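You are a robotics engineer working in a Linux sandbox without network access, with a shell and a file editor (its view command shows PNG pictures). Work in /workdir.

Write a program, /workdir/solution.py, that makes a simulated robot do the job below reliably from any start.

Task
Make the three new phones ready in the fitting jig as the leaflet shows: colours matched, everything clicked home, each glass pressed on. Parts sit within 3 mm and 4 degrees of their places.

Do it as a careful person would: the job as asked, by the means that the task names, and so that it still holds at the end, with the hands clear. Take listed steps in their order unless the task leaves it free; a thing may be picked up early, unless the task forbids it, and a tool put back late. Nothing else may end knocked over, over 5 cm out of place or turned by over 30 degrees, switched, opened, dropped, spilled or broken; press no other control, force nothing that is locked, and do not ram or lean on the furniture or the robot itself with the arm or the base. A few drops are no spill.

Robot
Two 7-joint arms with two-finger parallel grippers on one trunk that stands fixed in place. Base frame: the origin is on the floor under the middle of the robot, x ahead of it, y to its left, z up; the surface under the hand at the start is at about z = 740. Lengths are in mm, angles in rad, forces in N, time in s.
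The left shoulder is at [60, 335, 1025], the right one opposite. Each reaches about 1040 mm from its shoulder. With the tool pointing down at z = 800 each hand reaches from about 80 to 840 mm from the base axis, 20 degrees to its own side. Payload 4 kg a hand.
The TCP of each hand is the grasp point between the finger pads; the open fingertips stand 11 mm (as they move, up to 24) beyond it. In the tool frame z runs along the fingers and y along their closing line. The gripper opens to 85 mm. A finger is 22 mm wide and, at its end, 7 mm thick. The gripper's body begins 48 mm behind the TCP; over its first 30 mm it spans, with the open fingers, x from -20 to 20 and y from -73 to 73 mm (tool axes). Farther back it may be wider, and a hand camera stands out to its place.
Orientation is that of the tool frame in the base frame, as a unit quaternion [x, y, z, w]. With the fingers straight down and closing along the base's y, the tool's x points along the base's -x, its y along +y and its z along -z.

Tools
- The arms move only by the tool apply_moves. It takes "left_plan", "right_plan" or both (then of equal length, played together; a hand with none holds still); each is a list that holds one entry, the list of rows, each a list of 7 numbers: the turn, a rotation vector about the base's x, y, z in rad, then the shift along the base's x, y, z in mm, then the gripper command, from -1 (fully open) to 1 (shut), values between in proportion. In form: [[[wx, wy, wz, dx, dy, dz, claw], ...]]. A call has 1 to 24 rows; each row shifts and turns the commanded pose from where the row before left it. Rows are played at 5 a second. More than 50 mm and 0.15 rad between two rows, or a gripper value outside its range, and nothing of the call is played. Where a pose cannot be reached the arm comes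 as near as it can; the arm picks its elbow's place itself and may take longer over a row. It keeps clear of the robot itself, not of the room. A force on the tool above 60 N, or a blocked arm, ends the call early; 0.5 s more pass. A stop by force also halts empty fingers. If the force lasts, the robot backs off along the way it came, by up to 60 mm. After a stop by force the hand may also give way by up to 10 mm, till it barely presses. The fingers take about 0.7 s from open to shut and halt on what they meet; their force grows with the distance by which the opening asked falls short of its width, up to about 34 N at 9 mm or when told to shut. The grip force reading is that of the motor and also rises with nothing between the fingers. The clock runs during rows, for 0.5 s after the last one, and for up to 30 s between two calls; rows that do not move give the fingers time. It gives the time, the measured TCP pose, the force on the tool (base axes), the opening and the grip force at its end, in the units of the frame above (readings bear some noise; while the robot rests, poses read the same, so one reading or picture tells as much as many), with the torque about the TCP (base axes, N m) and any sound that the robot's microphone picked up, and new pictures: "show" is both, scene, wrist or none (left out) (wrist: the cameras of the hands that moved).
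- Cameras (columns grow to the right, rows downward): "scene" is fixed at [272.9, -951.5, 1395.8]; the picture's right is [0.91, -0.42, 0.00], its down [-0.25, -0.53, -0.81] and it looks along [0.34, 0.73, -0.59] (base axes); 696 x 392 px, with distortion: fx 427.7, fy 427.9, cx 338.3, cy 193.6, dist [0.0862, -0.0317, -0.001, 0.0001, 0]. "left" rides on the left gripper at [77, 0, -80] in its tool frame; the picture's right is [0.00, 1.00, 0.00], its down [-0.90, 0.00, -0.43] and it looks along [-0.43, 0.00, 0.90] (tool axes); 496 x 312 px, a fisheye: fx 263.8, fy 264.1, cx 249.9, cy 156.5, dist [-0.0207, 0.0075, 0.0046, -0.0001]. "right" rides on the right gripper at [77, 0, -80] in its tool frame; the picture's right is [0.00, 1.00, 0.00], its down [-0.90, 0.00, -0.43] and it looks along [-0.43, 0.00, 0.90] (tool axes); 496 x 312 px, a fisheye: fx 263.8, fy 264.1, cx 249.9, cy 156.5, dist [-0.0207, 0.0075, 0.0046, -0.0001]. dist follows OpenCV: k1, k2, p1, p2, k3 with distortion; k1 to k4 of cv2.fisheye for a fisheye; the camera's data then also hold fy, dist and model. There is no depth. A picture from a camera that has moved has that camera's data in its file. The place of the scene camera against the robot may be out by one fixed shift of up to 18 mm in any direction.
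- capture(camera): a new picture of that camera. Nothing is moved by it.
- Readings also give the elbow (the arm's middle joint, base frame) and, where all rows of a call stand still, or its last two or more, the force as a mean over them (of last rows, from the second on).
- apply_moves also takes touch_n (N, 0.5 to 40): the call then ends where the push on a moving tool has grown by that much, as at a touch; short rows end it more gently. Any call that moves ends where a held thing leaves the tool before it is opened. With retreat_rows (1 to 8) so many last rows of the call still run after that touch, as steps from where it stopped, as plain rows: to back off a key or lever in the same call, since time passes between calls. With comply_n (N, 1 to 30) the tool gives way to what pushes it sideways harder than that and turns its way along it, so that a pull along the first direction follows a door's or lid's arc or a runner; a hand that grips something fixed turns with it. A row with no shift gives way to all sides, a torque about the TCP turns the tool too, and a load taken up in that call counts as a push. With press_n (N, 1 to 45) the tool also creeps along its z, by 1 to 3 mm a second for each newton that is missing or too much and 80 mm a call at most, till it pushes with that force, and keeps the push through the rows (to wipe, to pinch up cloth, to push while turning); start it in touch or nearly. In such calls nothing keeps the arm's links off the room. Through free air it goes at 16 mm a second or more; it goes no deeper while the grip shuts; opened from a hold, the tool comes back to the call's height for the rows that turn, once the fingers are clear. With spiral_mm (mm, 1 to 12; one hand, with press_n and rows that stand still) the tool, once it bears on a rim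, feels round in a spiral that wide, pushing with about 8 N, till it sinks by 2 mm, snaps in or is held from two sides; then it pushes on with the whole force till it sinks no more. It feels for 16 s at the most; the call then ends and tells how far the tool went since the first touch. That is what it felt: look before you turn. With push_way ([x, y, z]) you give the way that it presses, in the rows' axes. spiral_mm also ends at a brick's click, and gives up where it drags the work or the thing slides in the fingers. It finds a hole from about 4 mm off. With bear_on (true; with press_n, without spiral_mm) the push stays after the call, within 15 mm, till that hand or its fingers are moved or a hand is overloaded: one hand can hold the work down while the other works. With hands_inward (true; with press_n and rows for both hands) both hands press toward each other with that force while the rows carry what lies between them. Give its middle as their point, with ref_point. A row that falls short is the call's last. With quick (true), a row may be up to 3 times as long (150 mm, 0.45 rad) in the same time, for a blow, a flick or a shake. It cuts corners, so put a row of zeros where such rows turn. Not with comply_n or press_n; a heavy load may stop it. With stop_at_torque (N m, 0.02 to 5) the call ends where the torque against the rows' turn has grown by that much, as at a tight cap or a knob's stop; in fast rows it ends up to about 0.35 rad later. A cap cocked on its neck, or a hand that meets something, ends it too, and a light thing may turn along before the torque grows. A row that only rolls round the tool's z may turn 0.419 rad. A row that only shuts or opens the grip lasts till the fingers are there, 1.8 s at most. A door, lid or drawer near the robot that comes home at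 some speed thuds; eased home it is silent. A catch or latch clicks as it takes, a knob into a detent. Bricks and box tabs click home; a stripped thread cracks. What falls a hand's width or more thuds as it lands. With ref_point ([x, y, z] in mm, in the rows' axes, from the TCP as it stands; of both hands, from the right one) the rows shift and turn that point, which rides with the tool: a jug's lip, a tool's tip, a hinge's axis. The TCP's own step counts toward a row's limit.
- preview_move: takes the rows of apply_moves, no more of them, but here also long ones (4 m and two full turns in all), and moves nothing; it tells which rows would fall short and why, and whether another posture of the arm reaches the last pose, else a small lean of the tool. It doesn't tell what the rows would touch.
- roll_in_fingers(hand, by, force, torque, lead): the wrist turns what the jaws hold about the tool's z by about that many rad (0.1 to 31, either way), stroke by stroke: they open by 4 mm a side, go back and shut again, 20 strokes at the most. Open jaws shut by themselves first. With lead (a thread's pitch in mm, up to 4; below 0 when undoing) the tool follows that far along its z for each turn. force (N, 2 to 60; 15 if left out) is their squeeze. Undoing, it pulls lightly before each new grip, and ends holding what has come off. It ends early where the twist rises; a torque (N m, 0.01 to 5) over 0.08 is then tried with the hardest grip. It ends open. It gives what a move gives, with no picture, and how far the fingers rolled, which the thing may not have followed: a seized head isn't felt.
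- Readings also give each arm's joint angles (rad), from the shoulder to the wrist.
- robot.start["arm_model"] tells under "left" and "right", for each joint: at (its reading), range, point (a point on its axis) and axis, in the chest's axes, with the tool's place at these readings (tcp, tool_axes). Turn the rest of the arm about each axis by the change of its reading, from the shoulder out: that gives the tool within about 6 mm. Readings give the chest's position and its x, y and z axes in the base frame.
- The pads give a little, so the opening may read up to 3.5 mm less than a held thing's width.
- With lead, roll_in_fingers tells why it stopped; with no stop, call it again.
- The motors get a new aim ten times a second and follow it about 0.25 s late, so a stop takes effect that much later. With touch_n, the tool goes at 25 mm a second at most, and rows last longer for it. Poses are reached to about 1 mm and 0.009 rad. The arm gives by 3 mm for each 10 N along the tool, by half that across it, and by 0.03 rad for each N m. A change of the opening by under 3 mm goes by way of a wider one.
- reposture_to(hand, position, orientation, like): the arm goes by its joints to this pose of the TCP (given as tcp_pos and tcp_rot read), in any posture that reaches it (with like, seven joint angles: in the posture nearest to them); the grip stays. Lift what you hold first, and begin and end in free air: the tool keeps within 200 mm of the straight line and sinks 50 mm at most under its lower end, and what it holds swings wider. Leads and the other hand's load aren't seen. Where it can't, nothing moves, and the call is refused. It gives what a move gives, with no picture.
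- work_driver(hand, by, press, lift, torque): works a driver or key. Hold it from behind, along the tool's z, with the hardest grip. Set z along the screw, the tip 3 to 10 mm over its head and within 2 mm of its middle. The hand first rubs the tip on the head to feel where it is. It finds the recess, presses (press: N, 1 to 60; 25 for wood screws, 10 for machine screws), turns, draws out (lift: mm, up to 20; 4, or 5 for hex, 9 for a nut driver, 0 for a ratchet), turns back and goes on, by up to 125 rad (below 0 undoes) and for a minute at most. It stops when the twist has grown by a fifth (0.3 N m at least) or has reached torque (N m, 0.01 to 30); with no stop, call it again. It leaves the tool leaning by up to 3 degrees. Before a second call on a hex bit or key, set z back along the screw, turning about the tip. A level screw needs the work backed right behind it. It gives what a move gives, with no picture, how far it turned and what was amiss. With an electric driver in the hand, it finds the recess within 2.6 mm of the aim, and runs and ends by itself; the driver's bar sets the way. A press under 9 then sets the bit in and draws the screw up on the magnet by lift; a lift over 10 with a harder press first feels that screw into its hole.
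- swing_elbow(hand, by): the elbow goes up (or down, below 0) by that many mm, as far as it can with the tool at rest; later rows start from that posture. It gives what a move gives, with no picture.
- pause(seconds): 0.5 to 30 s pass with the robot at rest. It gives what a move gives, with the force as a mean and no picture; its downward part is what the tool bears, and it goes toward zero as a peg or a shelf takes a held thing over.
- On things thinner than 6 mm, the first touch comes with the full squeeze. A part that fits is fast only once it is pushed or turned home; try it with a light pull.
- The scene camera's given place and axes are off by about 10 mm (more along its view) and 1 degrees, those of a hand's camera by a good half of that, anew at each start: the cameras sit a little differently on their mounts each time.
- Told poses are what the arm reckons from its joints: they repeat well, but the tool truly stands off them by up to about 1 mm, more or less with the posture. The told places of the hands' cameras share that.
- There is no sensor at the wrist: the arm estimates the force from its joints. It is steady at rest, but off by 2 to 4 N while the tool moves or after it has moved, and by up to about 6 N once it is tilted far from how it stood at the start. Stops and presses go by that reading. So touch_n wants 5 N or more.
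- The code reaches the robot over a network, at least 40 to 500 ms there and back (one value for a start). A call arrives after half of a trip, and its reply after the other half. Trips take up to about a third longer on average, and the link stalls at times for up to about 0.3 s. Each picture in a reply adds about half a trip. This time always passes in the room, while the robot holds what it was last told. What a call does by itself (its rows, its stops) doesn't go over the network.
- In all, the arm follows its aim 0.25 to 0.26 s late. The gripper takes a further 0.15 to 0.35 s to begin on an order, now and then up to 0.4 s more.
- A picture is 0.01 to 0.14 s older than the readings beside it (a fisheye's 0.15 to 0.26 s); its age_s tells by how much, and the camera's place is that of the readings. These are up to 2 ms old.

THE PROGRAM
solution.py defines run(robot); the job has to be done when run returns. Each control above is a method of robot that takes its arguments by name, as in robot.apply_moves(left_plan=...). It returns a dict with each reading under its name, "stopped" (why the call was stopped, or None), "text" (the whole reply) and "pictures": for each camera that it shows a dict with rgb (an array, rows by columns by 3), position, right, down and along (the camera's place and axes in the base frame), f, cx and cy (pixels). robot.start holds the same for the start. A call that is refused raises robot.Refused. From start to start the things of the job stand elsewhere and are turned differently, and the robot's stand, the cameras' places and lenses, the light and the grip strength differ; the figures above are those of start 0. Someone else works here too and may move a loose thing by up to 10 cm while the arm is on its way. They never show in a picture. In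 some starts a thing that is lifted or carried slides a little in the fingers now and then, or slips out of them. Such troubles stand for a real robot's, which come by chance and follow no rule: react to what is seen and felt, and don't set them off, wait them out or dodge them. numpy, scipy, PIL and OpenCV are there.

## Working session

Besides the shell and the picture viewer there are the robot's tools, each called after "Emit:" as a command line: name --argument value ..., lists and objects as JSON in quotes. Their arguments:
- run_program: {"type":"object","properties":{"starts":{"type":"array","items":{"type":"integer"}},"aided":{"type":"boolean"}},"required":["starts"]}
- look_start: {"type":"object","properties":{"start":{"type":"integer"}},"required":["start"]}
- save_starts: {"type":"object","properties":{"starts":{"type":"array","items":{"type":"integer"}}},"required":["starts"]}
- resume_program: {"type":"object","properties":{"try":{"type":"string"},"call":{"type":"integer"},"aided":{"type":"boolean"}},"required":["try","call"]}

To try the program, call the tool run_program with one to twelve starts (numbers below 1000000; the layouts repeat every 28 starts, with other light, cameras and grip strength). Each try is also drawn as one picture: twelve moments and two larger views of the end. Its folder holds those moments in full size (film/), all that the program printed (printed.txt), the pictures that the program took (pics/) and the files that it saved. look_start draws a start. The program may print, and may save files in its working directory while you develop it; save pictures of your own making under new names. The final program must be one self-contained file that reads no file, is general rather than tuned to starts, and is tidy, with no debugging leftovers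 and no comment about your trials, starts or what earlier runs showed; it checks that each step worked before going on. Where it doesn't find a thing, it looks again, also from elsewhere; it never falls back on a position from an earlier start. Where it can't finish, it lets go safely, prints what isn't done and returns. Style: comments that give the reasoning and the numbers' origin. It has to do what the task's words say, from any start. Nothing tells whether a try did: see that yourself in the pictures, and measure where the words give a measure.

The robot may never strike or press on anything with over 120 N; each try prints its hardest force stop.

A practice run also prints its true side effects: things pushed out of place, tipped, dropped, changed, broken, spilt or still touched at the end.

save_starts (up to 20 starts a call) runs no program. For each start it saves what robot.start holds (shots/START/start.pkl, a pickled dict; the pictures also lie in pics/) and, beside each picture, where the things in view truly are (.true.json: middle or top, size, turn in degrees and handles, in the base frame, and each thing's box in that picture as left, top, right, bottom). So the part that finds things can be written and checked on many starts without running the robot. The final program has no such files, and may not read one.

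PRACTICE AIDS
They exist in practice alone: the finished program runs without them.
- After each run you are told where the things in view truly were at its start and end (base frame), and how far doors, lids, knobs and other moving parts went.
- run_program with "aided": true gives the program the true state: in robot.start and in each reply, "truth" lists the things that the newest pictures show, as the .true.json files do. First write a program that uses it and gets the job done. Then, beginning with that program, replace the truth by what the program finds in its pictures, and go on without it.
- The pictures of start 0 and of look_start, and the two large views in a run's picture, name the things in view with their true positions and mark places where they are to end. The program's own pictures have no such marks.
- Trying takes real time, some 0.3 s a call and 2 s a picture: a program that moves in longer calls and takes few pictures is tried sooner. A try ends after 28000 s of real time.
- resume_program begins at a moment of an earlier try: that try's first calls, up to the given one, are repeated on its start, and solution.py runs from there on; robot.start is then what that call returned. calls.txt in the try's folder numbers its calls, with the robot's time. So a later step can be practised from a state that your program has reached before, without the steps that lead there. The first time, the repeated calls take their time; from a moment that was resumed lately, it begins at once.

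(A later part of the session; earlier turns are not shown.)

Emit:
run_program --starts '[29,31,32,34,36,38,43,45,46,47]' --aided true

```text
start 29: the program ran to its end; ended at 135 s after 109 calls; force stops 0; side effects: none; picture: runs/013_start29/film.png
truly, at the start (base frame, mm): compact case middle [604.0, 136.0, 743.0], turned -86.0 degrees; screen glass middle [768.0, -278.0, 757.0], turned -94.0 degrees; compact case middle [558.0, 355.0, 743.0], turned -103.0 degrees; screen glass middle [762.0, -358.0, 757.0], turned -94.0 degrees; compact case middle [568.0, 233.0, 743.0], turned -81.0 degrees; screen glass middle [753.0, -482.0, 757.0], turned 136.0 degrees; compact phone middle [762.0, 323.0, 755.0], turned -90.0 degrees; front bumper middle [503.0, -258.0, 754.0], turned -111.0 degrees; strap button middle [785.0, -191.0, 750.0], turned -46.0 degrees; compact phone middle [762.0, 235.0, 755.0], turned -90.0 degrees; front bumper middle [471.0, -342.0, 754.0], turned -111.0 degrees; strap button middle [719.0, -97.0, 747.0], turned 153.0 degrees; compact phone middle [762.0, 147.0, 755.0], turned -90.0 degrees; front bumper middle [440.0, -426.0, 754.0], turned -111.0 degrees; strap button middle [510.0, 43.0, 750.0], turned -129.0 degrees; hand strap middle [560.0, 34.0, 754.0]
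truly, at the end (base frame, mm): compact case middle [604.0, 136.0, 743.0], turned -86.0 degrees; screen glass middle [768.0, -278.0, 757.0], turned -94.0 degrees; compact case middle [558.0, 355.0, 743.0], turned -103.0 degrees; screen glass middle [762.0, -358.0, 757.0], turned -94.0 degrees; compact case middle [488.0, 282.0, 743.0], turned -99.0 degrees; screen glass middle [753.0, -482.0, 757.0], turned 136.0 degrees; compact phone middle [762.0, 323.0, 755.0], turned -90.0 degrees; front bumper middle [503.0, -258.0, 754.0], turned -111.0 degrees; strap button middle [785.0, -191.0, 750.0], turned -46.0 degrees; compact phone middle [762.0, 235.0, 755.0], turned -90.0 degrees; front bumper middle [471.0, -342.0, 754.0], turned -111.0 degrees; strap button middle [719.0, -97.0, 747.0], turned 153.0 degrees; compact phone middle [762.0, 147.0, 755.0], turned -90.0 degrees; front bumper middle [440.0, -426.0, 754.0], turned -111.0 degrees; strap button middle [510.0, 43.0, 750.0], turned -129.0 degrees; strap holder middle [744.0, -65.0, 745.0], turned -90.0 degrees
right mount [-0.5 -0.9  0.   9.7 -0.8  5.3] jig [622.5 -65.1 752. ] -0.785086370710385 white [135. 135. 125.]
 r t 16.8 [608.3 -37.9 852.3] err [0.3 0.1 0.3] [ 6. -4. -2.] F [0.2, 0.4, -2.2] w 85.1 g 0.1 q [ 0.5  0.9  0.1  1.1 -0.1  1.2 -0.4] yaw -3.14
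sv 440 -470 r t 23.6 [ 434.6 -467.   940.5] err [ 0.8 -0.3  0.5] [0.5 1.9 1.5] F [0.3, 1.4, -2.7] w 85.1 g 0.1 q [-0.7  0.4 -0.5  1.8  0.2  1.   2.8] yaw -0.49
sv 440 -240 r t 25.6 [ 433.9 -239.9  939.7] err [ 0.9  0.1 -0.3] [4. 0. 2.] F [-0.8, 0.4, -1.7] w 85.1 g 0.2 q [-0.3  0.4 -0.7  1.9  0.3  1.   2.6] yaw 0.00
sv 440 -20 r t 27.7 [433.8 -19.4 939.6] err [ 0.8  0.6 -0.4] [4. 0. 2.] F [1.1, -0.4, -0.9] w 85.1 g 0.1 q [ 0.3  0.6 -0.6  1.5  0.4  1.2  2.1] yaw 0.00
sv 720 -500 r t 31.4 [ 715.1 -497.7  939.8] err [ 1.6 -0.4 -0.2] [ 2.4  1.6 -4.5] F [-1.0, 1.0, -2.8] w 85.1 g 0.1 q [-0.3  1.1 -0.5  0.5  0.4  1.6  2.9] yaw -0.39
sv 720 -260 r t 34.2 [ 713.7 -259.4  940.3] err [0.7 0.3 0.3] [ 4.  -0.1  3.1] F [-0.6, 1.1, -1.1] w 85.1 g 0.0 q [-0.   1.  -0.5  0.7  0.4  1.6  2.8] yaw -0.04
left mount [ -3.5  -3.6  -1.5 -10.5  10.6  -2.1] jig [622.7 -65.5 752. ] 2.6012819667374067 white [137. 135. 123.]
 l t 54.6 [603.3  19.4 852. ] err [ 1.3 -0.6  0. ] [-2.  2.  2.] F [-1.1, -1.5, -0.3] w 85.1 g 0.1 q [ 0.5  0.9 -0.   1.   0.   1.2 -0.5] yaw 3.14
sv 440 430 l t 61.6 [433.  425.3 939.2] err [-0.5 -2.  -0.8] [ 0.4 -2.   0.6] F [1.1, -0.9, 0.4] w 85.1 g 0.0 q [-0.8  0.4 -0.8  1.8  0.4  1.   2.6] yaw 0.39
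sv 440 200 l t 63.7 [432.7 197.8 938.9] err [-0.3 -2.2 -1.1] [-2.  4. -6.] F [0.7, 0.4, -0.2] w 85.1 g 0.1 q [-0.3  0.5 -0.9  1.8  0.4  1.1  2.4] yaw 0.00
sv 720 430 l t 66.4 [712.8 426.  939.2] err [-0.5 -2.  -0.8] [-2.6  3.7  4.1] F [-0.5, -1.9, -0.3] w 85.1 g 0.1 q [-0.3  1.  -0.7  0.6  0.6  1.6  2.8] yaw 0.29
sv 720 200 l t 68.5 [712.3 196.6 938.7] err [-0.7 -3.4 -1.3] [ 0. -2.  0.] F [0.7, -0.7, -0.7] w 85.1 g 0.1 q [ 0.   1.1 -0.7  0.6  0.6  1.6  2.7] yaw 0.00
sv 740 0 l t 70.5 [740.8  -5.4 963.4] err [ 0.1 -1.7 -0.6] [-2.6  5.8 -4.1] F [0.5, -0.6, 0.0] w 85.1 g 0.1 q [ 0.3  1.1 -0.7  0.5  0.6  1.4  2.5] yaw 0.00
end 135.1
right hand would fall short: row 1, 2 (row 1: joint 4 at its end (1 is at the shoulder); short by 467.0 mm and 0.0 rad; another posture of the arm reaches the last pose) dict_keys(['stopped', 'text', 'right hand would fall short', 'truth', 'pictures'])

start 31: the program ran to its end; ended at 174 s after 113 calls; force stops 0; side effects: none; picture: runs/013_start31/film.png
truly, at the start (base frame, mm): compact case middle [554.0, 293.0, 743.0], turned -88.0 degrees; screen glass middle [691.0, -144.0, 757.0], turned -178.0 degrees; compact case middle [544.0, 521.0, 743.0], turned -87.0 degrees; screen glass middle [720.0, -396.0, 749.0], turned -67.0 degrees; compact case middle [491.0, 424.0, 743.0], turned -94.0 degrees; screen glass middle [696.0, -280.0, 757.0], turned 67.0 degrees; compact phone middle [711.0, 482.0, 755.0], turned -87.0 degrees; front bumper middle [528.0, -149.0, 754.0], turned -110.0 degrees; strap button middle [769.0, 95.0, 750.0], turned 151.0 degrees; compact phone middle [716.0, 394.0, 755.0], turned -87.0 degrees; front bumper middle [496.0, -233.0, 754.0], turned -110.0 degrees; strap button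 middle [434.0, 175.0, 747.0], turned -48.0 degrees; compact phone middle [720.0, 306.0, 755.0], turned -87.0 degrees; front bumper middle [465.0, -317.0, 754.0], turned -110.0 degrees; strap button middle [668.0, -7.0, 750.0], turned 110.0 degrees; hand strap middle [460.0, 133.0, 747.0]
truly, at the end (base frame, mm): compact case middle [554.0, 293.0, 743.0], turned -88.0 degrees; screen glass middle [691.0, -144.0, 757.0], turned -178.0 degrees; compact case middle [544.0, 521.0, 743.0], turned -87.0 degrees; screen glass middle [720.0, -396.0, 749.0], turned -67.0 degrees; compact case middle [491.0, 424.0, 743.0], turned -94.0 degrees; screen glass middle [696.0, -280.0, 757.0], turned 67.0 degrees; compact phone middle [711.0, 482.0, 755.0], turned -87.0 degrees; front bumper middle [528.0, -149.0, 754.0], turned -110.0 degrees; strap button middle [769.0, 95.0, 750.0], turned 151.0 degrees; compact phone middle [716.0, 394.0, 755.0], turned -87.0 degrees; front bumper middle [496.0, -233.0, 754.0], turned -110.0 degrees; strap button middle [434.0, 175.0, 747.0], turned -48.0 degrees; compact phone middle [720.0, 306.0, 755.0], turned -87.0 degrees; front bumper middle [465.0, -317.0, 754.0], turned -110.0 degrees; strap button middle [668.0, -7.0, 750.0], turned 110.0 degrees; hand strap middle [668.0, 26.0, 750.0]
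right mount [-0.3  7.   5.5  6.9  5.   0.9] jig [572.2  85.4 752. ] -2.092816175366856 white [145. 145. 134.]
 r t 27.0 [548.  111.2 852.4] err [1.  0.2 0.4] [0. 0. 0.] F [-0.9, 1.5, -0.5] w 85.1 g 0.0 q [ 0.9  1.   0.6  0.9 -0.5  1.4 -0.5] yaw -3.14
sv 440 -470 r t 34.5 [ 435.6 -467.6  939.5] err [ 1.8 -0.9 -0.5] [-0.5 -1.9  1.5] F [-0.9, 2.5, 0.5] w 85.1 g 0.1 q [-0.2  0.3  0.1  1.8 -0.1  1.   3.1] yaw -0.49
sv 440 -240 r t 37.0 [ 435.1 -240.4  939.9] err [ 2.1 -0.4 -0.1] [-2.  2. -2.] F [-0.5, 1.2, 0.8] w 85.1 g 0.0 q [ 0.1  0.3 -0.1  1.9  0.   1.   2.9] yaw 0.00
sv 440 -20 r t 39.3 [435.1 -20.4 939.4] err [ 2.1 -0.4 -0.6] [ 0.  2. -2.] F [0.0, 1.6, 2.5] w 85.1 g 0.0 q [ 0.6  0.5 -0.1  1.5  0.1  1.1  2.4] yaw 0.00
sv 720 -500 r t 43.1 [ 716.4 -498.   939.3] err [ 2.9 -0.7 -0.7] [-3.9  0.8  5.7] F [0.4, 2.9, 1.0] w 85.1 g 0.1 q [-0.3  1.   0.   0.5 -0.   1.6  3. ] yaw -0.39
sv 720 -260 r t 45.6 [ 715.2 -259.7  939.9] err [ 2.2  0.  -0.1] [ 3.9 -4.1  1.1] F [-0.2, 0.6, 0.3] w 85.1 g 0.0 q [ 0.1  1.  -0.   0.7  0.   1.5  3. ] yaw -0.04
left mount [-0.5 -3.  -6.6  0.7  3.2  1.3] jig [571.7  85.4 752. ] 0.7939704923719154 white [147. 154. 145.]
 l t 67.9 [555.9 167.4 851.2] err [-0.1 -1.6 -0.8] [-4.  0.  4.] F [-0.1, -3.3, -0.1] w 85.1 g 0.1 q [ 0.6  0.7  0.6  1.5 -0.5  1.   0.1] yaw 3.14
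sv 440 430 l t 75.1 [432.8 424.1 939.2] err [-0.7 -3.2 -0.8] [-2.4  1.6  6.5] F [-0.2, -0.8, -1.4] w 85.1 g 0.0 q [-0.2  0.3  0.1  1.9 -0.   1.   3. ] yaw 0.39
sv 440 200 l t 77.7 [431.8 196.6 938.9] err [-1.2 -3.4 -1.1] [-2.  0.  2.] F [0.5, -0.3, 0.7] w 85.1 g 0.1 q [ 0.2  0.3 -0.1  1.8  0.1  1.   2.7] yaw 0.00
sv 720 430 l t 80.6 [712.2 425.2 938.6] err [-1.1 -2.8 -1.4] [-4.  -0.6  1.8] F [-1.5, -0.3, -1.0] w 85.1 g 0.0 q [-0.2  1.  -0.   0.7  0.   1.5  3. ] yaw 0.29
SETBACK the left hand fell short of its goal (None)
sv 720 200 l t 83.0 [712.2 196.4 938.3] err [0. 0. 0.] [0. 0. 0.] F [0.1, -1.1, -0.1] w 85.1 g 0.0 q [ 0.2  1.  -0.1  0.6  0.   1.5  2.9] yaw -0.01
sv 740 0 l t 85.3 [740.4  -3.8 964.7] err [-0.3 -0.1  0.7] [ 1.9  2.1 -0.4] F [-0.3, -1.1, -1.3] w 85.1 g 0.0 q [ 0.4  1.  -0.1  0.6  0.1  1.3  2.7] yaw 0.00
end 173.7
right hand would fall short: row 1, 2 (row 1: joint 4 at its end (1 is at the shoulder); short by 452.0 mm and 0.0 rad; another posture of the arm reaches the last pose) dict_keys(['stopped', 'text', 'right hand would fall short', 'truth', 'pictures'])

start 32: the program ran to its end; ended at 170 s after 108 calls; force stops 0; side effects: none; picture: runs/013_start32/film.png
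truly, at the start (base frame, mm): compact case middle [545.0, 199.0, 743.0], turned -83.0 degrees; screen glass middle [769.0, -238.0, 757.0], turned -92.0 degrees; compact case middle [556.0, 380.0, 743.0], turned -88.0 degrees; screen glass middle [766.0, -318.0, 757.0], turned -92.0 degrees; compact case middle [585.0, 297.0, 743.0], turned -89.0 degrees; screen glass middle [818.0, -442.0, 757.0], turned 36.0 degrees; compact phone middle [772.0, 362.0, 755.0], turned -95.0 degrees; front bumper middle [571.0, -256.0, 754.0], turned -83.0 degrees; strap button middle [518.0, 169.0, 752.0], turned -56.0 degrees; compact phone middle [763.0, 274.0, 755.0], turned -95.0 degrees; front bumper middle [582.0, -345.0, 754.0], turned -83.0 degrees; strap button middle [528.0, -155.0, 748.0], turned -17.0 degrees; compact phone middle [755.0, 187.0, 755.0], turned -95.0 degrees; front bumper middle [592.0, -434.0, 754.0], turned -83.0 degrees; strap button middle [710.0, -16.0, 756.0], turned 42.0 degrees; hand strap middle [509.0, -159.0, 746.0]
truly, at the end (base frame, mm): compact case middle [545.0, 199.0, 743.0], turned -83.0 degrees; screen glass middle [769.0, -238.0, 757.0], turned -92.0 degrees; compact case middle [556.0, 380.0, 743.0], turned -88.0 degrees; screen glass middle [766.0, -318.0, 757.0], turned -92.0 degrees; compact case middle [585.0, 297.0, 743.0], turned -89.0 degrees; screen glass middle [818.0, -442.0, 757.0], turned 36.0 degrees; compact phone middle [772.0, 362.0, 755.0], turned -95.0 degrees; front bumper middle [571.0, -256.0, 754.0], turned -83.0 degrees; strap button middle [518.0, 169.0, 752.0], turned -56.0 degrees; compact phone middle [763.0, 274.0, 755.0], turned -95.0 degrees; front bumper middle [582.0, -345.0, 754.0], turned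 -83.0 degrees; strap button middle [528.0, -155.0, 748.0], turned -17.0 degrees; compact phone middle [755.0, 187.0, 755.0], turned -95.0 degrees; front bumper middle [592.0, -434.0, 754.0], turned -83.0 degrees; strap button middle [710.0, -16.0, 756.0], turned 42.0 degrees; hand strap middle [728.0, 22.0, 753.0]
right mount [ 4.5 -2.1 -3.3  5.5 -7.8  2.1] jig [621.3 -14.7 752. ] 2.5013039782840174 white [161. 150. 128.]
 r t 21.4 [605.5  10.3 851.9] err [ 0.5  0.3 -0.1] [-4. -0. -2.] F [0.5, 0.2, -1.2] w 85.1 g 0.0 q [ 0.6  1.   0.   0.9 -0.   1.2 -0.5] yaw -3.14
sv 440 -470 r t 29.1 [ 433.8 -467.4  939.9] err [-0.  -0.7 -0.1] [ 1.  -4.4 -0.4] F [-0.6, -0.4, -0.6] w 85.1 g 0.0 q [-0.8  0.4 -0.7  1.8  0.3  1.   2.7] yaw -0.49
sv 440 -240 r t 32.0 [ 433.6 -240.5  939.6] err [ 0.6 -0.5 -0.4] [4. 0. 0.] F [0.1, 0.1, -1.2] w 85.1 g 0.1 q [-0.4  0.4 -0.8  1.8  0.4  1.   2.5] yaw 0.00
sv 440 -20 r t 34.6 [433.3 -20.  939.8] err [ 0.3  0.  -0.2] [4. 0. 2.] F [0.6, 0.5, -1.9] w 85.1 g 0.1 q [ 0.2  0.6 -0.8  1.5  0.5  1.2  2.1] yaw 0.00
sv 720 -500 r t 38.9 [ 714.3 -497.7  939.6] err [ 0.8 -0.4 -0.4] [ 2.  -0.4 -2.5] F [-0.1, -0.3, -1.2] w 85.1 g 0.0 q [-0.4  1.1 -0.6  0.5  0.5  1.6  2.9] yaw -0.39
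sv 720 -260 r t 41.9 [ 713.4 -259.5  940. ] err [0.4 0.2 0. ] [ 6.  -0.1  1.1] F [0.0, -0.2, -1.1] w 85.1 g 0.0 q [-0.1  1.  -0.6  0.7  0.5  1.6  2.8] yaw -0.04
left mount [ 8.   4.9  1.  -9.4  6.5  1.5] jig [621.4 -14.8 752. ] 1.6635086527666312 white [166. 152. 129.]
 l t 67.8 [593.3  60.4 851.7] err [ 1.3 -0.6 -0.3] [-2.  0.  2.] F [1.1, -0.1, -0.5] w 85.1 g 0.0 q [ 0.3  0.9 -0.4  1.2  0.3  1.1 -0.7] yaw 3.14
sv 440 430 l t 75.8 [435.  427.3 939.1] err [ 1.5 -0.  -0.9] [2.  0.4 4.5] F [1.4, 0.9, -0.5] w 85.1 g 0.1 q [-1.1  0.7 -1.3  1.8  0.7  1.2  2.3] yaw 0.39
sv 440 200 l t 78.8 [434.7 199.2 939.1] err [ 1.7 -0.8 -0.9] [0. 2. 4.] F [1.7, -0.2, 0.5] w 85.1 g 0.0 q [-0.5  0.7 -1.3  1.8  0.7  1.2  2.1] yaw 0.00
sv 720 430 l t 82.2 [714.9 427.4 938.4] err [ 1.6 -0.6 -1.6] [1.1 6.2 4.1] F [2.6, 0.6, 1.3] w 85.1 g 0.1 q [-0.4  1.1 -1.   0.6  0.8  1.7  2.7] yaw 0.29
sv 720 200 l t 85.2 [714.2 199.7 939.1] err [ 1.2 -0.3 -0.9] [-4.  0. -2.] F [1.8, -0.4, -1.4] w 85.1 g 0.0 q [-0.   1.1 -1.   0.6  0.9  1.7  2.7] yaw 0.00
sv 740 0 l t 88.0 [742.   -3.9 963.5] err [ 1.3 -0.2 -0.5] [-2.4  2.  -1.8] F [2.6, -0.4, 0.1] w 85.1 g 0.1 q [ 0.3  1.1 -1.   0.5  0.9  1.4  2.4] yaw 0.00
end 169.6
right hand would fall short: row 1, 2 (row 1: joint 4 at its end (1 is at the shoulder); short by 463.0 mm and 0.0 rad; no clear posture reaches the last pose from here; it does with the tool turned by [0.105, -0.244, -0.017] rad about the base axes) dict_keys(['stopped', 'text', 'right hand would fall short', 'truth', 'pictures'])

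start 34: the program ran to its end; ended at 130 s after 108 calls; force stops 0; side effects: none; picture: runs/013_start34/film.png
truly, at the start (base frame, mm): compact case middle [440.0, 192.0, 743.0], turned -85.0 degrees; screen glass middle [712.0, -235.0, 757.0], turned -90.0 degrees; compact case middle [514.0, 418.0, 743.0], turned -80.0 degrees; screen glass middle [712.0, -315.0, 757.0], turned -90.0 degrees; compact case middle [436.0, 307.0, 743.0], turned -79.0 degrees; screen glass middle [730.0, -477.0, 749.0], turned 104.0 degrees; compact phone middle [710.0, 365.0, 755.0], turned -90.0 degrees; front bumper middle [504.0, -250.0, 754.0], turned -90.0 degrees; strap button middle [756.0, -136.0, 747.0], turned -91.0 degrees; compact phone middle [710.0, 277.0, 755.0], turned -90.0 degrees; front bumper middle [504.0, -340.0, 754.0], turned -90.0 degrees; strap button middle [754.0, -71.0, 750.0], turned -112.0 degrees; compact phone middle [711.0, 189.0, 755.0], turned -90.0 degrees; front bumper middle [505.0, -430.0, 754.0], turned -90.0 degrees; strap button middle [539.0, 225.0, 750.0], turned -159.0 degrees; bumper rest middle [504.0, -340.0, 745.0], turned -90.0 degrees
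truly, at the end (base frame, mm): compact case middle [440.0, 192.0, 743.0], turned -85.0 degrees; screen glass middle [712.0, -235.0, 757.0], turned -90.0 degrees; compact case middle [568.0, 468.0, 743.0], turned -80.0 degrees; screen glass middle [712.0, -315.0, 757.0], turned -90.0 degrees; compact case middle [436.0, 307.0, 743.0], turned -79.0 degrees; screen glass middle [730.0, -477.0, 749.0], turned 104.0 degrees; compact phone middle [710.0, 365.0, 755.0], turned -90.0 degrees; front bumper middle [504.0, -250.0, 754.0], turned -90.0 degrees; strap button middle [756.0, -136.0, 747.0], turned -91.0 degrees; compact phone middle [710.0, 277.0, 755.0], turned -90.0 degrees; front bumper middle [504.0, -340.0, 754.0], turned -90.0 degrees; strap button middle [754.0, -71.0, 750.0], turned -112.0 degrees; compact phone middle [711.0, 189.0, 755.0], turned -90.0 degrees; front bumper middle [505.0, -430.0, 754.0], turned -90.0 degrees; strap button middle [539.0, 225.0, 750.0], turned -159.0 degrees; hand strap middle [766.0, -101.0, 746.0]
right mount [-0.8  4.3  4.2 -3.7  4.7 -1.9] jig [571.4 -14.3 752. ] 2.08256458126408 white [158. 146. 134.]
 r t 16.6 [545.2  12.3 851.5] err [ 0.2  0.3 -0.5] [-2. -0. -4.] F [-2.5, -1.3, -0.3] w 85.1 g 0.0 q [ 0.7  0.8  0.2  1.2 -0.1  1.1 -0.5] yaw -3.14
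sv 440 -470 r t 23.5 [ 433.2 -468.1  939.2] err [-0.6 -1.4 -0.8] [-0.5 -1.9  1.5] F [-1.4, 0.8, -1.1] w 85.1 g 0.1 q [-0.7  0.4 -0.4  1.8  0.2  1.   2.8] yaw -0.49
sv 440 -240 r t 25.7 [ 433.1 -240.5  939.4] err [ 0.1 -0.5 -0.6] [4. 0. 0.] F [-1.4, -0.6, 1.4] w 85.1 g 0.1 q [-0.2  0.4 -0.6  1.9  0.2  1.   2.7] yaw 0.00
sv 440 -20 r t 27.8 [432.4 -20.5 939. ] err [-0.6 -0.5 -1. ] [4. 2. 2.] F [-1.1, -1.1, 0.2] w 85.1 g 0.1 q [ 0.3  0.6 -0.6  1.5  0.3  1.1  2.2] yaw 0.00
sv 720 -500 r t 31.4 [ 713.9 -498.   939.3] err [ 0.4 -0.7 -0.7] [-2.4 -1.6 -0.6] F [-2.0, 0.7, -0.8] w 85.1 g 0.1 q [-0.3  1.1 -0.4  0.5  0.3  1.6  2.9] yaw -0.39
sv 720 -260 r t 33.6 [ 713.4 -259.6  939.5] err [ 0.4  0.1 -0.5] [ 6.  -2.1 -2.9] F [-1.0, -0.8, -0.1] w 85.1 g 0.1 q [-0.   1.  -0.4  0.7  0.4  1.5  2.9] yaw -0.04
left mount [-6.7  0.6 10.4  3.   0.4 -8.4] jig [571.9 -15.1 752. ] 4.372660860611316 white [140. 137. 126.]
 l t 53.6 [550.8  79.6 851.5] err [ 0.8 -0.4 -0.5] [0. 0. 6.] F [-0.1, 0.2, 1.1] w 85.1 g 0.1 q [ 0.5  0.8  0.1  1.4 -0.   1.  -0.4] yaw 3.14
sv 440 430 l t 60.5 [434.7 426.3 939.5] err [ 1.2 -1.  -0.5] [ 2.   0.4 -3.7] F [1.1, 0.2, 2.7] w 85.1 g 0.1 q [-0.7  0.4 -0.6  1.8  0.3  1.   2.7] yaw 0.39
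sv 440 200 l t 62.7 [433.7 198.5 939. ] err [ 0.7 -1.5 -1. ] [-4.  2. -4.] F [1.9, 0.3, 1.7] w 85.1 g 0.1 q [-0.2  0.4 -0.8  1.8  0.3  1.   2.5] yaw 0.00
sv 720 430 l t 65.4 [713.5 427.1 938.7] err [ 0.2 -0.9 -1.3] [0.  0.  1.8] F [-1.0, 0.2, 0.1] w 85.1 g 0.0 q [-0.3  1.  -0.5  0.6  0.5  1.6  2.8] yaw 0.29
sv 720 200 l t 67.7 [713.4 198.8 938.7] err [ 0.4 -1.2 -1.3] [ 0.  0. -6.] F [1.9, 0.7, 1.8] w 85.1 g 0.1 q [ 0.1  1.  -0.6  0.6  0.5  1.6  2.8] yaw 0.00
sv 740 0 l t 70.4 [741.2  -3.4 963.7] err [ 0.5  0.3 -0.3] [-2.1 -3.8  0.5] F [2.0, -0.4, 2.4] w 85.1 g 0.1 q [ 0.3  1.  -0.5  0.6  0.5  1.3  2.5] yaw 0.00
end 130.0
right hand would fall short: row 1, 2 (row 1: joint 4 at its end (1 is at the shoulder); short by 462.0 mm and 0.0 rad; no clear posture reaches the last pose from here; it does with the tool turned by [0.209, -0.471, -0.105] rad about the base axes) dict_keys(['stopped', 'text', 'right hand would fall short', 'truth', 'pictures'])

start 36: the program ran to its end; ended at 127 s after 107 calls; force stops 0; side effects: none; picture: runs/013_start36/film.png
truly, at the start (base frame, mm): compact case middle [560.0, 205.0, 743.0], turned -88.0 degrees; screen glass middle [704.0, -203.0, 757.0], turned 94.0 degrees; compact case middle [552.0, 415.0, 743.0], turned -81.0 degrees; screen glass middle [679.0, -432.0, 757.0], turned 164.0 degrees; compact case middle [458.0, 306.0, 743.0], turned -105.0 degrees; screen glass middle [792.0, -437.0, 755.0], turned -99.0 degrees; compact phone middle [712.0, 373.0, 755.0], turned -90.0 degrees; front bumper middle [550.0, -255.0, 754.0], turned -95.0 degrees; strap button middle [667.0, 33.0, 750.0], turned -167.0 degrees; compact phone middle [712.0, 285.0, 755.0], turned -90.0 degrees; front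 bumper middle [543.0, -344.0, 754.0], turned -95.0 degrees; strap button middle [765.0, -72.0, 747.0], turned -112.0 degrees; compact phone middle [712.0, 197.0, 755.0], turned -90.0 degrees; front bumper middle [536.0, -434.0, 754.0], turned -95.0 degrees; strap button middle [377.0, 118.0, 750.0], turned 24.0 degrees; phone rest middle [712.0, 285.0, 745.0], turned -90.0 degrees
truly, at the end (base frame, mm): compact case middle [560.0, 205.0, 743.0], turned -88.0 degrees; screen glass middle [704.0, -203.0, 757.0], turned 94.0 degrees; screen glass middle [679.0, -432.0, 757.0], turned 164.0 degrees; screen glass middle [792.0, -437.0, 755.0], turned -99.0 degrees; compact phone middle [712.0, 373.0, 755.0], turned -90.0 degrees; front bumper middle [550.0, -255.0, 754.0], turned -95.0 degrees; strap button middle [667.0, 33.0, 750.0], turned -167.0 degrees; compact phone middle [712.0, 285.0, 755.0], turned -90.0 degrees; front bumper middle [543.0, -344.0, 754.0], turned -95.0 degrees; strap button middle [765.0, -72.0, 747.0], turned -112.0 degrees; compact phone middle [712.0, 197.0, 755.0], turned -90.0 degrees; front bumper middle [536.0, -434.0, 754.0], turned -95.0 degrees; hand strap middle [785.0, -88.0, 746.0]; leaflet middle [898.0, -20.0, 873.0], turned -90.0 degrees; hand strap middle [704.0, 0.0, 750.0]; strap holder middle [694.0, -15.0, 745.0], turned -90.0 degrees
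right mount [ 4.7 -2.1 -6.8 -6.2  6.3  3.4] jig [571.8 -15.4 752. ] -0.8904100853038763 white [144. 136. 122.]
 r t 16.5 [553.9   3.5 851.4] err [ 0.9  0.5 -0.6] [-2.  2. -4.] F [0.4, -0.6, -0.5] w 85.2 g 0.0 q [ 0.8  0.9  0.4  1.2 -0.3  1.1 -0.4] yaw -3.14
sv 440 -470 r t 23.2 [ 435.  -465.2  939.4] err [ 1.2  1.5 -0.6] [-0.5 -1.9 -0.4] F [0.9, -0.1, 0.3] w 85.2 g 0.1 q [-0.4  0.3 -0.1  1.8  0.   1.   3. ] yaw -0.49
sv 440 -240 r t 25.3 [ 434.3 -238.3  939.9] err [ 1.3  1.7 -0.1] [4. 4. 2.] F [0.7, -2.0, -1.2] w 85.2 g 0.1 q [-0.   0.3 -0.4  1.9  0.1  1.   2.8] yaw 0.00
sv 440 -20 r t 27.3 [434.2 -18.1 939.4] err [ 1.2  1.9 -0.6] [2. 2. 2.] F [1.4, -1.7, 0.0] w 85.2 g 0.0 q [ 0.5  0.5 -0.4  1.5  0.2  1.1  2.3] yaw 0.00
sv 720 -500 r t 30.8 [ 715.2 -496.3  939.6] err [ 1.7  1.  -0.4] [-1.6  2.4 -2.5] F [1.0, -0.8, -1.1] w 85.2 g 0.0 q [-0.3  1.  -0.2  0.5  0.2  1.6  3. ] yaw -0.39
sv 720 -260 r t 33.0 [ 714.  -258.   939.5] err [ 1.   1.7 -0.5] [ 0.   0.  -2.9] F [0.1, -0.8, -1.0] w 85.2 g 0.2 q [ 0.   1.  -0.3  0.7  0.2  1.5  2.9] yaw -0.04
left mount [ 4.7  0.1  0.3 -0.1 -9.4  6.8] jig [572.5 -15.3 752. ] -2.89654399346739 white [129. 117. 102.]
 l t 52.5 [551.9  68.7 851.3] err [ 0.9 -0.3 -0.7] [-2.  2.  4.] F [-1.0, 1.9, -0.4] w 85.2 g 0.1 q [ 0.3  0.8 -0.3  1.4  0.2  1.  -0.7] yaw 3.14
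sv 440 430 l t 59.2 [435.3 427.1 938.8] err [ 1.8 -0.2 -1.2] [ 2.7 -3.5  2.5] F [-0.1, 0.4, -0.6] w 85.2 g 0.0 q [-1.1  0.6 -1.2  1.8  0.6  1.1  2.4] yaw 0.39
sv 440 200 l t 61.6 [434.4 199.2 938.2] err [ 1.4 -0.8 -1.8] [-4. -2. -2.] F [-0.3, 0.8, 0.4] w 85.2 g 0.0 q [-0.4  0.6 -1.2  1.8  0.6  1.2  2.2] yaw 0.00
sv 720 430 l t 64.3 [714.9 427.1 938.7] err [ 1.6 -0.9 -1.3] [-3.7 -2.6  1.8] F [-1.0, 1.0, 1.1] w 85.2 g 0.1 q [-0.4  1.1 -0.9  0.6  0.8  1.6  2.7] yaw 0.29
sv 720 200 l t 66.4 [714.6 199.1 938.6] err [ 1.6 -0.9 -1.4] [-4.  0.  0.] F [0.0, 0.0, 0.0] w 85.2 g 0.0 q [-0.   1.1 -0.9  0.6  0.8  1.7  2.7] yaw 0.00
sv 740 0 l t 68.4 [741.9  -5.3 962.9] err [ 1.2 -1.6 -1.1] [2.1 0.3 1.7] F [-0.3, 2.9, -1.3] w 85.2 g 0.1 q [ 0.3  1.1 -0.9  0.5  0.9  1.4  2.4] yaw 0.00
end 126.7
right hand would fall short: row 1, 2 (row 1: joint 4 at its end (1 is at the shoulder); short by 470.0 mm and 0.0 rad; no clear posture reaches the last pose from here; it does with the tool turned by [0.209, -0.471, -0.105] rad about the base axes) dict_keys(['stopped', 'text', 'right hand would fall short', 'truth', 'pictures'])

start 38: the program ran to its end; ended at 172 s after 109 calls; force stops 0; side effects: none; picture: runs/013_start38/film.png
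truly, at the start (base frame, mm): compact case middle [587.0, 102.0, 743.0], turned -93.0 degrees; screen glass middle [752.0, -344.0, 757.0], turned -87.0 degrees; compact case middle [610.0, 326.0, 743.0], turned -89.0 degrees; screen glass middle [756.0, -424.0, 757.0], turned -87.0 degrees; compact case middle [577.0, 214.0, 743.0], turned -72.0 degrees; screen glass middle [837.0, -535.0, 756.0], turned 87.0 degrees; compact phone middle [771.0, 278.0, 755.0], turned -89.0 degrees; front bumper middle [593.0, -356.0, 754.0], turned -99.0 degrees; strap button middle [810.0, -275.0, 750.0], turned 54.0 degrees; compact phone middle [772.0, 190.0, 755.0], turned -89.0 degrees; front bumper middle [580.0, -445.0, 754.0], turned -99.0 degrees; strap button middle [527.0, -153.0, 750.0], turned -53.0 degrees; compact phone middle [772.0, 102.0, 755.0], turned -89.0 degrees; front bumper middle [566.0, -534.0, 754.0], turned -99.0 degrees; strap button middle [532.0, 120.0, 749.0], turned -24.0 degrees; hand strap middle [573.0, -159.0, 755.0]
truly, at the end (base frame, mm): compact case middle [587.0, 102.0, 743.0], turned -93.0 degrees; screen glass middle [752.0, -344.0, 757.0], turned -87.0 degrees; compact case middle [610.0, 326.0, 743.0], turned -89.0 degrees; screen glass middle [756.0, -424.0, 757.0], turned -87.0 degrees; compact case middle [577.0, 214.0, 743.0], turned -72.0 degrees; screen glass middle [837.0, -535.0, 756.0], turned 87.0 degrees; compact phone middle [771.0, 278.0, 755.0], turned -89.0 degrees; front bumper middle [593.0, -356.0, 754.0], turned -99.0 degrees; strap button middle [810.0, -275.0, 750.0], turned 54.0 degrees; compact phone middle [772.0, 190.0, 755.0], turned -89.0 degrees; front bumper middle [580.0, -445.0, 754.0], turned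 -99.0 degrees; strap button middle [527.0, -153.0, 750.0], turned -53.0 degrees; compact phone middle [772.0, 102.0, 755.0], turned -89.0 degrees; front bumper middle [566.0, -534.0, 754.0], turned -99.0 degrees; strap button middle [532.0, 120.0, 749.0], turned -24.0 degrees; hand strap middle [573.0, -159.0, 755.0]
right mount [ 1.4 -4.5 -5.4 -8.3  8.2 -1. ] jig [ 622.2 -114.7  752. ] 1.842067912214081 white [115. 114. 105.]
 r t 22.3 [603.1 -91.5 852. ] err [0.1 0.5 0. ] [ 0. -2. -2.] F [-0.2, 0.2, -0.2] w 85.3 g 0.1 q [ 0.4  0.8  0.   1.2 -0.   1.1 -0.4] yaw -3.14
sv 440 -470 r t 30.2 [ 434.  -465.5  940. ] err [0.2 1.2 0. ] [-3.9  1.  -0.4] F [0.3, -0.2, -0.9] w 85.3 g 0.1 q [-0.8  0.4 -0.7  1.8  0.3  1.   2.7] yaw -0.49
sv 440 -240 r t 33.1 [ 433.8 -238.1  940.1] err [0.8 1.9 0.1] [6. 0. 0.] F [-0.1, -1.2, 0.7] w 85.3 g 0.1 q [-0.4  0.4 -0.8  1.8  0.4  1.   2.5] yaw 0.00
sv 440 -20 r t 35.7 [433.1 -18.5 939.9] err [ 0.1  1.5 -0.1] [6. 0. 2.] F [0.2, -1.7, 0.5] w 85.3 g 0.1 q [ 0.2  0.6 -0.8  1.5  0.5  1.2  2.1] yaw 0.00
sv 720 -500 r t 40.1 [ 714.  -495.9  938.9] err [ 0.5  1.4 -1.1] [-2.4 -1.6  1.8] F [0.2, 0.0, 0.8] w 85.3 g 0.0 q [-0.4  1.1 -0.6  0.5  0.5  1.6  2.8] yaw -0.39
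sv 720 -260 r t 43.0 [ 713.  -257.6  939.6] err [-0.   2.1 -0.4] [ 4.  -2.1 -2.9] F [-0.9, 0.6, -0.2] w 85.3 g 0.2 q [-0.1  1.  -0.6  0.7  0.5  1.6  2.8] yaw -0.04
left mount [ 2.8  4.8  8.5 -8.1 -4.5  1.9] jig [ 622.2 -114.8  752. ] 2.336287356440246 white [147. 141. 128.]
 l t 68.0 [593.  -30.  851.9] err [ 0.6  0.3 -0.1] [0. 0. 4.] F [-0.4, -1.5, 0.6] w 85.3 g 0.1 q [ 0.6  1.   0.   0.9 -0.   1.2 -0.6] yaw 3.14
sv 440 430 l t 76.1 [434.8 426.4 939.8] err [ 1.3 -0.9 -0.2] [ 0.8 -3.9 -3.7] F [0.4, -0.7, -0.3] w 85.3 g 0.0 q [-0.7  0.4 -0.7  1.8  0.3  1.   2.7] yaw 0.39
sv 440 200 l t 79.0 [433.9 199.  939.5] err [ 0.9 -1.  -0.5] [ 0.  0. -2.] F [-0.5, 0.1, 1.3] w 85.3 g 0.0 q [-0.2  0.4 -0.8  1.8  0.4  1.   2.4] yaw 0.00
sv 720 430 l t 82.6 [713.4 427.4 939.2] err [ 0.1 -0.6 -0.8] [ 2.3 -1.7  1.8] F [-1.1, 1.5, -0.9] w 85.3 g 0.0 q [-0.3  1.  -0.5  0.6  0.4  1.6  2.8] yaw 0.29
sv 720 200 l t 85.4 [714.  199.  939.1] err [ 1.  -1.  -0.9] [-2. -2.  2.] F [-0.3, -0.3, -0.3] w 85.3 g 0.0 q [ 0.1  1.  -0.5  0.6  0.5  1.6  2.8] yaw 0.00
sv 740 0 l t 88.2 [741.6  -4.6 963.4] err [ 0.9 -0.9 -0.6] [ 1.6  0.  -2.2] F [-1.7, -0.6, -0.1] w 85.3 g 0.0 q [ 0.3  1.  -0.5  0.5  0.5  1.3  2.5] yaw 0.00
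end 171.6
right hand would fall short: row 1, 2 (row 1: joint 4 at its end (1 is at the shoulder); short by 257.0 mm and 0.0 rad; another posture of the arm reaches the last pose) dict_keys(['stopped', 'text', 'right hand would fall short', 'truth', 'pictures'])

start 43: the program ran to its end; ended at 150 s after 109 calls; force stops 0; side effects: none; picture: runs/013_start43/film.png
truly, at the start (base frame, mm): compact case middle [486.0, 147.0, 743.0], turned -93.0 degrees; screen glass middle [706.0, -287.0, 757.0], turned 69.0 degrees; compact case middle [445.0, 354.0, 743.0], turned -70.0 degrees; screen glass middle [738.0, -440.0, 757.0], turned 84.0 degrees; compact case middle [503.0, 243.0, 743.0], turned -91.0 degrees; screen glass middle [580.0, -574.0, 749.0], turned -85.0 degrees; compact phone middle [725.0, 316.0, 755.0], turned -92.0 degrees; front bumper middle [420.0, -250.0, 754.0], turned -62.0 degrees; strap button middle [613.0, 169.0, 750.0], turned -169.0 degrees; compact phone middle [723.0, 228.0, 755.0], turned -92.0 degrees; front bumper middle [463.0, -330.0, 754.0], turned -62.0 degrees; strap button middle [744.0, -157.0, 750.0], turned -56.0 degrees; compact phone middle [720.0, 140.0, 755.0], turned -92.0 degrees; front bumper middle [505.0, -409.0, 754.0], turned -62.0 degrees; strap button middle [479.0, 343.0, 752.0], turned -110.0 degrees; bumper rest middle [463.0, -330.0, 745.0], turned -62.0 degrees
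truly, at the end (base frame, mm): compact case middle [486.0, 147.0, 743.0], turned -93.0 degrees; screen glass middle [706.0, -287.0, 757.0], turned 69.0 degrees; compact case middle [445.0, 354.0, 743.0], turned -70.0 degrees; screen glass middle [738.0, -440.0, 757.0], turned 84.0 degrees; compact case middle [503.0, 243.0, 743.0], turned -91.0 degrees; screen glass middle [580.0, -574.0, 749.0], turned -85.0 degrees; compact phone middle [725.0, 316.0, 755.0], turned -92.0 degrees; front bumper middle [420.0, -250.0, 754.0], turned -62.0 degrees; strap button middle [613.0, 169.0, 750.0], turned -169.0 degrees; compact phone middle [723.0, 228.0, 755.0], turned -92.0 degrees; front bumper middle [463.0, -330.0, 754.0], turned -62.0 degrees; strap button middle [744.0, -157.0, 750.0], turned -56.0 degrees; compact phone middle [720.0, 140.0, 755.0], turned -92.0 degrees; front bumper middle [505.0, -409.0, 754.0], turned -62.0 degrees; strap button middle [479.0, 343.0, 752.0], turned -110.0 degrees; hand strap middle [787.0, -129.0, 746.0]
right mount [ 0.9  2.7  4.2 -5.2  5.1  3.7] jig [572.  -65.7 752. ] -3.285140972207234 white [129. 122. 110.]
 r t 18.7 [546.5 -42.8 852.1] err [0.5 0.2 0.1] [-4.  4.  0.] F [0.0, 1.0, 1.8] w 85.2 g 0.0 q [ 0.6  0.8  0.1  1.3 -0.1  1.  -0.5] yaw -3.14
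sv 440 -470 r t 25.8 [ 434.9 -467.7  939.9] err [ 1.1 -1.  -0.1] [-4.9 -2.9 -0.4] F [-0.2, 1.2, 0.8] w 85.2 g 0.0 q [-0.8  0.4 -0.5  1.8  0.2  1.   2.8] yaw -0.49
sv 440 -240 r t 28.3 [ 434.  -241.2  939.8] err [ 1.  -1.2 -0.2] [2. 2. 4.] F [0.2, -0.5, -1.1] w 85.2 g 0.0 q [-0.3  0.4 -0.7  1.8  0.3  1.   2.6] yaw 0.00
sv 440 -20 r t 30.5 [434.1 -20.4 939.4] err [ 1.1 -0.4 -0.6] [ 2.  2. -4.] F [0.2, -0.6, 1.5] w 85.2 g 0.1 q [ 0.3  0.6 -0.7  1.5  0.4  1.2  2.1] yaw 0.00
sv 720 -500 r t 34.4 [ 715.  -498.7  939.7] err [ 1.5 -1.4 -0.3] [-1.2  4.3 -0.6] F [0.4, 1.5, 0.6] w 85.2 g 0.0 q [-0.4  1.1 -0.5  0.5  0.4  1.6  2.9] yaw -0.39
sv 720 -260 r t 36.9 [ 714.6 -260.4  940.3] err [ 1.6 -0.7  0.3] [ 2.  -2.   1.1] F [-0.8, -0.4, 0.4] w 85.2 g 0.0 q [-0.   1.  -0.6  0.7  0.5  1.6  2.8] yaw -0.04
left mount [ -5.4  -1.4   0.1 -12.2  -0.9  -8.2] jig [572.9 -65.6 752. ] 4.176558400172574 white [130. 119. 105.]
 l t 58.4 [549.6  26.9 851.3] err [ 0.6 -0.1 -0.7] [-2. -4.  6.] F [2.3, 0.3, 1.3] w 85.2 g 0.0 q [ 0.7  0.8  0.3  1.3 -0.2  1.1 -0.4] yaw 3.14
sv 440 430 l t 66.0 [435.3 427.  938.6] err [ 1.8 -0.3 -1.4] [ 0.8 -3.9  4.5] F [2.2, 0.3, -0.1] w 85.2 g 0.0 q [-0.4  0.3 -0.2  1.9  0.1  1.   2.9] yaw 0.39
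sv 440 200 l t 68.3 [435.3 199.1 938.8] err [ 2.3 -0.9 -1.2] [2. 2. 2.] F [2.2, 0.2, 0.1] w 85.2 g 0.1 q [-0.   0.4 -0.5  1.8  0.2  1.   2.6] yaw 0.00
sv 720 430 l t 71.3 [714.6 427.4 938.1] err [ 1.3 -0.6 -1.9] [-2.  -0.3 -4.1] F [-0.1, 1.4, -0.8] w 85.2 g 0.2 q [-0.2  1.  -0.3  0.6  0.2  1.5  2.9] yaw 0.29
sv 720 200 l t 73.6 [714.5 198.9 938.6] err [ 1.5 -1.1 -1.4] [-4.  0. -2.] F [1.1, 0.3, 0.6] w 85.2 g 0.0 q [ 0.1  1.  -0.3  0.6  0.3  1.6  2.8] yaw 0.00
sv 740 0 l t 75.8 [742.3  -4.5 963.1] err [ 1.6 -0.8 -0.9] [-4.3 -1.9 -1.3] F [0.3, 0.1, 3.6] w 85.2 g 0.1 q [ 0.4  1.  -0.3  0.5  0.3  1.3  2.6] yaw 0.00
SETBACK the right hand fell short of its goal (None)
end 149.3
right hand would fall short: row 1, 2 (row 1: joint 4 at its end (1 is at the shoulder); short by 470.0 mm and 0.0 rad; another posture of the arm reaches the last pose) dict_keys(['stopped', 'text', 'right hand would fall short', 'truth', 'pictures'])

start 45: the program ran to its end; ended at 147 s after 110 calls; force stops 0; side effects: none; picture: runs/013_start45/film.png
truly, at the start (base frame, mm): compact case middle [519.0, 145.0, 743.0], turned -90.0 degrees; screen glass middle [700.0, -316.0, 757.0], turned -91.0 degrees; compact case middle [505.0, 355.0, 743.0], turned -106.0 degrees; screen glass middle [699.0, -396.0, 757.0], turned -91.0 degrees; compact case middle [474.0, 237.0, 743.0], turned -100.0 degrees; screen glass middle [775.0, -493.0, 756.0], turned -87.0 degrees; compact phone middle [712.0, 323.0, 755.0], turned -90.0 degrees; front bumper middle [406.0, -263.0, 754.0], turned -68.0 degrees; strap button middle [619.0, 130.0, 750.0], turned 179.0 degrees; compact phone middle [712.0, 235.0, 755.0], turned -90.0 degrees; front bumper middle [440.0, -347.0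, 754.0], turned -68.0 degrees; strap button middle [553.0, 141.0, 749.0], turned 76.0 degrees; compact phone middle [712.0, 147.0, 755.0], turned -90.0 degrees; front bumper middle [473.0, -430.0, 754.0], turned -68.0 degrees; strap button middle [555.0, 90.0, 755.0], turned 10.0 degrees; hand strap middle [555.0, 117.0, 750.0]
truly, at the end (base frame, mm): compact case middle [519.0, 145.0, 743.0], turned -90.0 degrees; screen glass middle [700.0, -316.0, 757.0], turned -91.0 degrees; compact case middle [505.0, 355.0, 743.0], turned -106.0 degrees; screen glass middle [699.0, -396.0, 757.0], turned -91.0 degrees; compact case middle [474.0, 237.0, 743.0], turned -100.0 degrees; screen glass middle [775.0, -493.0, 756.0], turned -87.0 degrees; compact phone middle [712.0, 323.0, 755.0], turned -90.0 degrees; front bumper middle [406.0, -263.0, 754.0], turned -68.0 degrees; strap button middle [619.0, 130.0, 750.0], turned 179.0 degrees; compact phone middle [712.0, 235.0, 755.0], turned -90.0 degrees; front bumper middle [440.0, -347.0, 754.0], turned -68.0 degrees; strap button middle [553.0, 141.0, 749.0], turned 76.0 degrees; compact phone middle [712.0, 147.0, 755.0], turned -90.0 degrees; front bumper middle [473.0, -430.0, 754.0], turned -68.0 degrees; strap button middle [555.0, 90.0, 755.0], turned 10.0 degrees; glass stand middle [699.0, -396.0, 744.0], turned -91.0 degrees
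752. ] 1.441030199798005 white [138. 138. 127.]
 r t 18.7 [551.8 -32.4 852.5] err [-0.2  0.6  0.5] [2. 0. 2.] F [-0.1, 0.4, -1.3] w 85.3 g 0.0 q [ 0.6  0.8  0.2  1.3 -0.2  1.1 -0.4] yaw -3.14
sv 440 -470 r t 26.1 [ 433.5 -466.3  939.6] err [-0.3  0.4 -0.4] [-2.4 -1.5 -2.4] F [-0.1, -1.1, -0.2] w 85.3 g 0.1 q [-0.6  0.4 -0.3  1.8  0.1  1.   2.9] yaw -0.49
sv 440 -240 r t 28.4 [ 432.5 -238.7  939.1] err [-0.5  1.3 -0.9] [ 4.  4. -2.] F [1.1, -0.1, -0.5] w 85.3 g 0.1 q [-0.2  0.4 -0.6  1.9  0.2  1.   2.7] yaw 0.00
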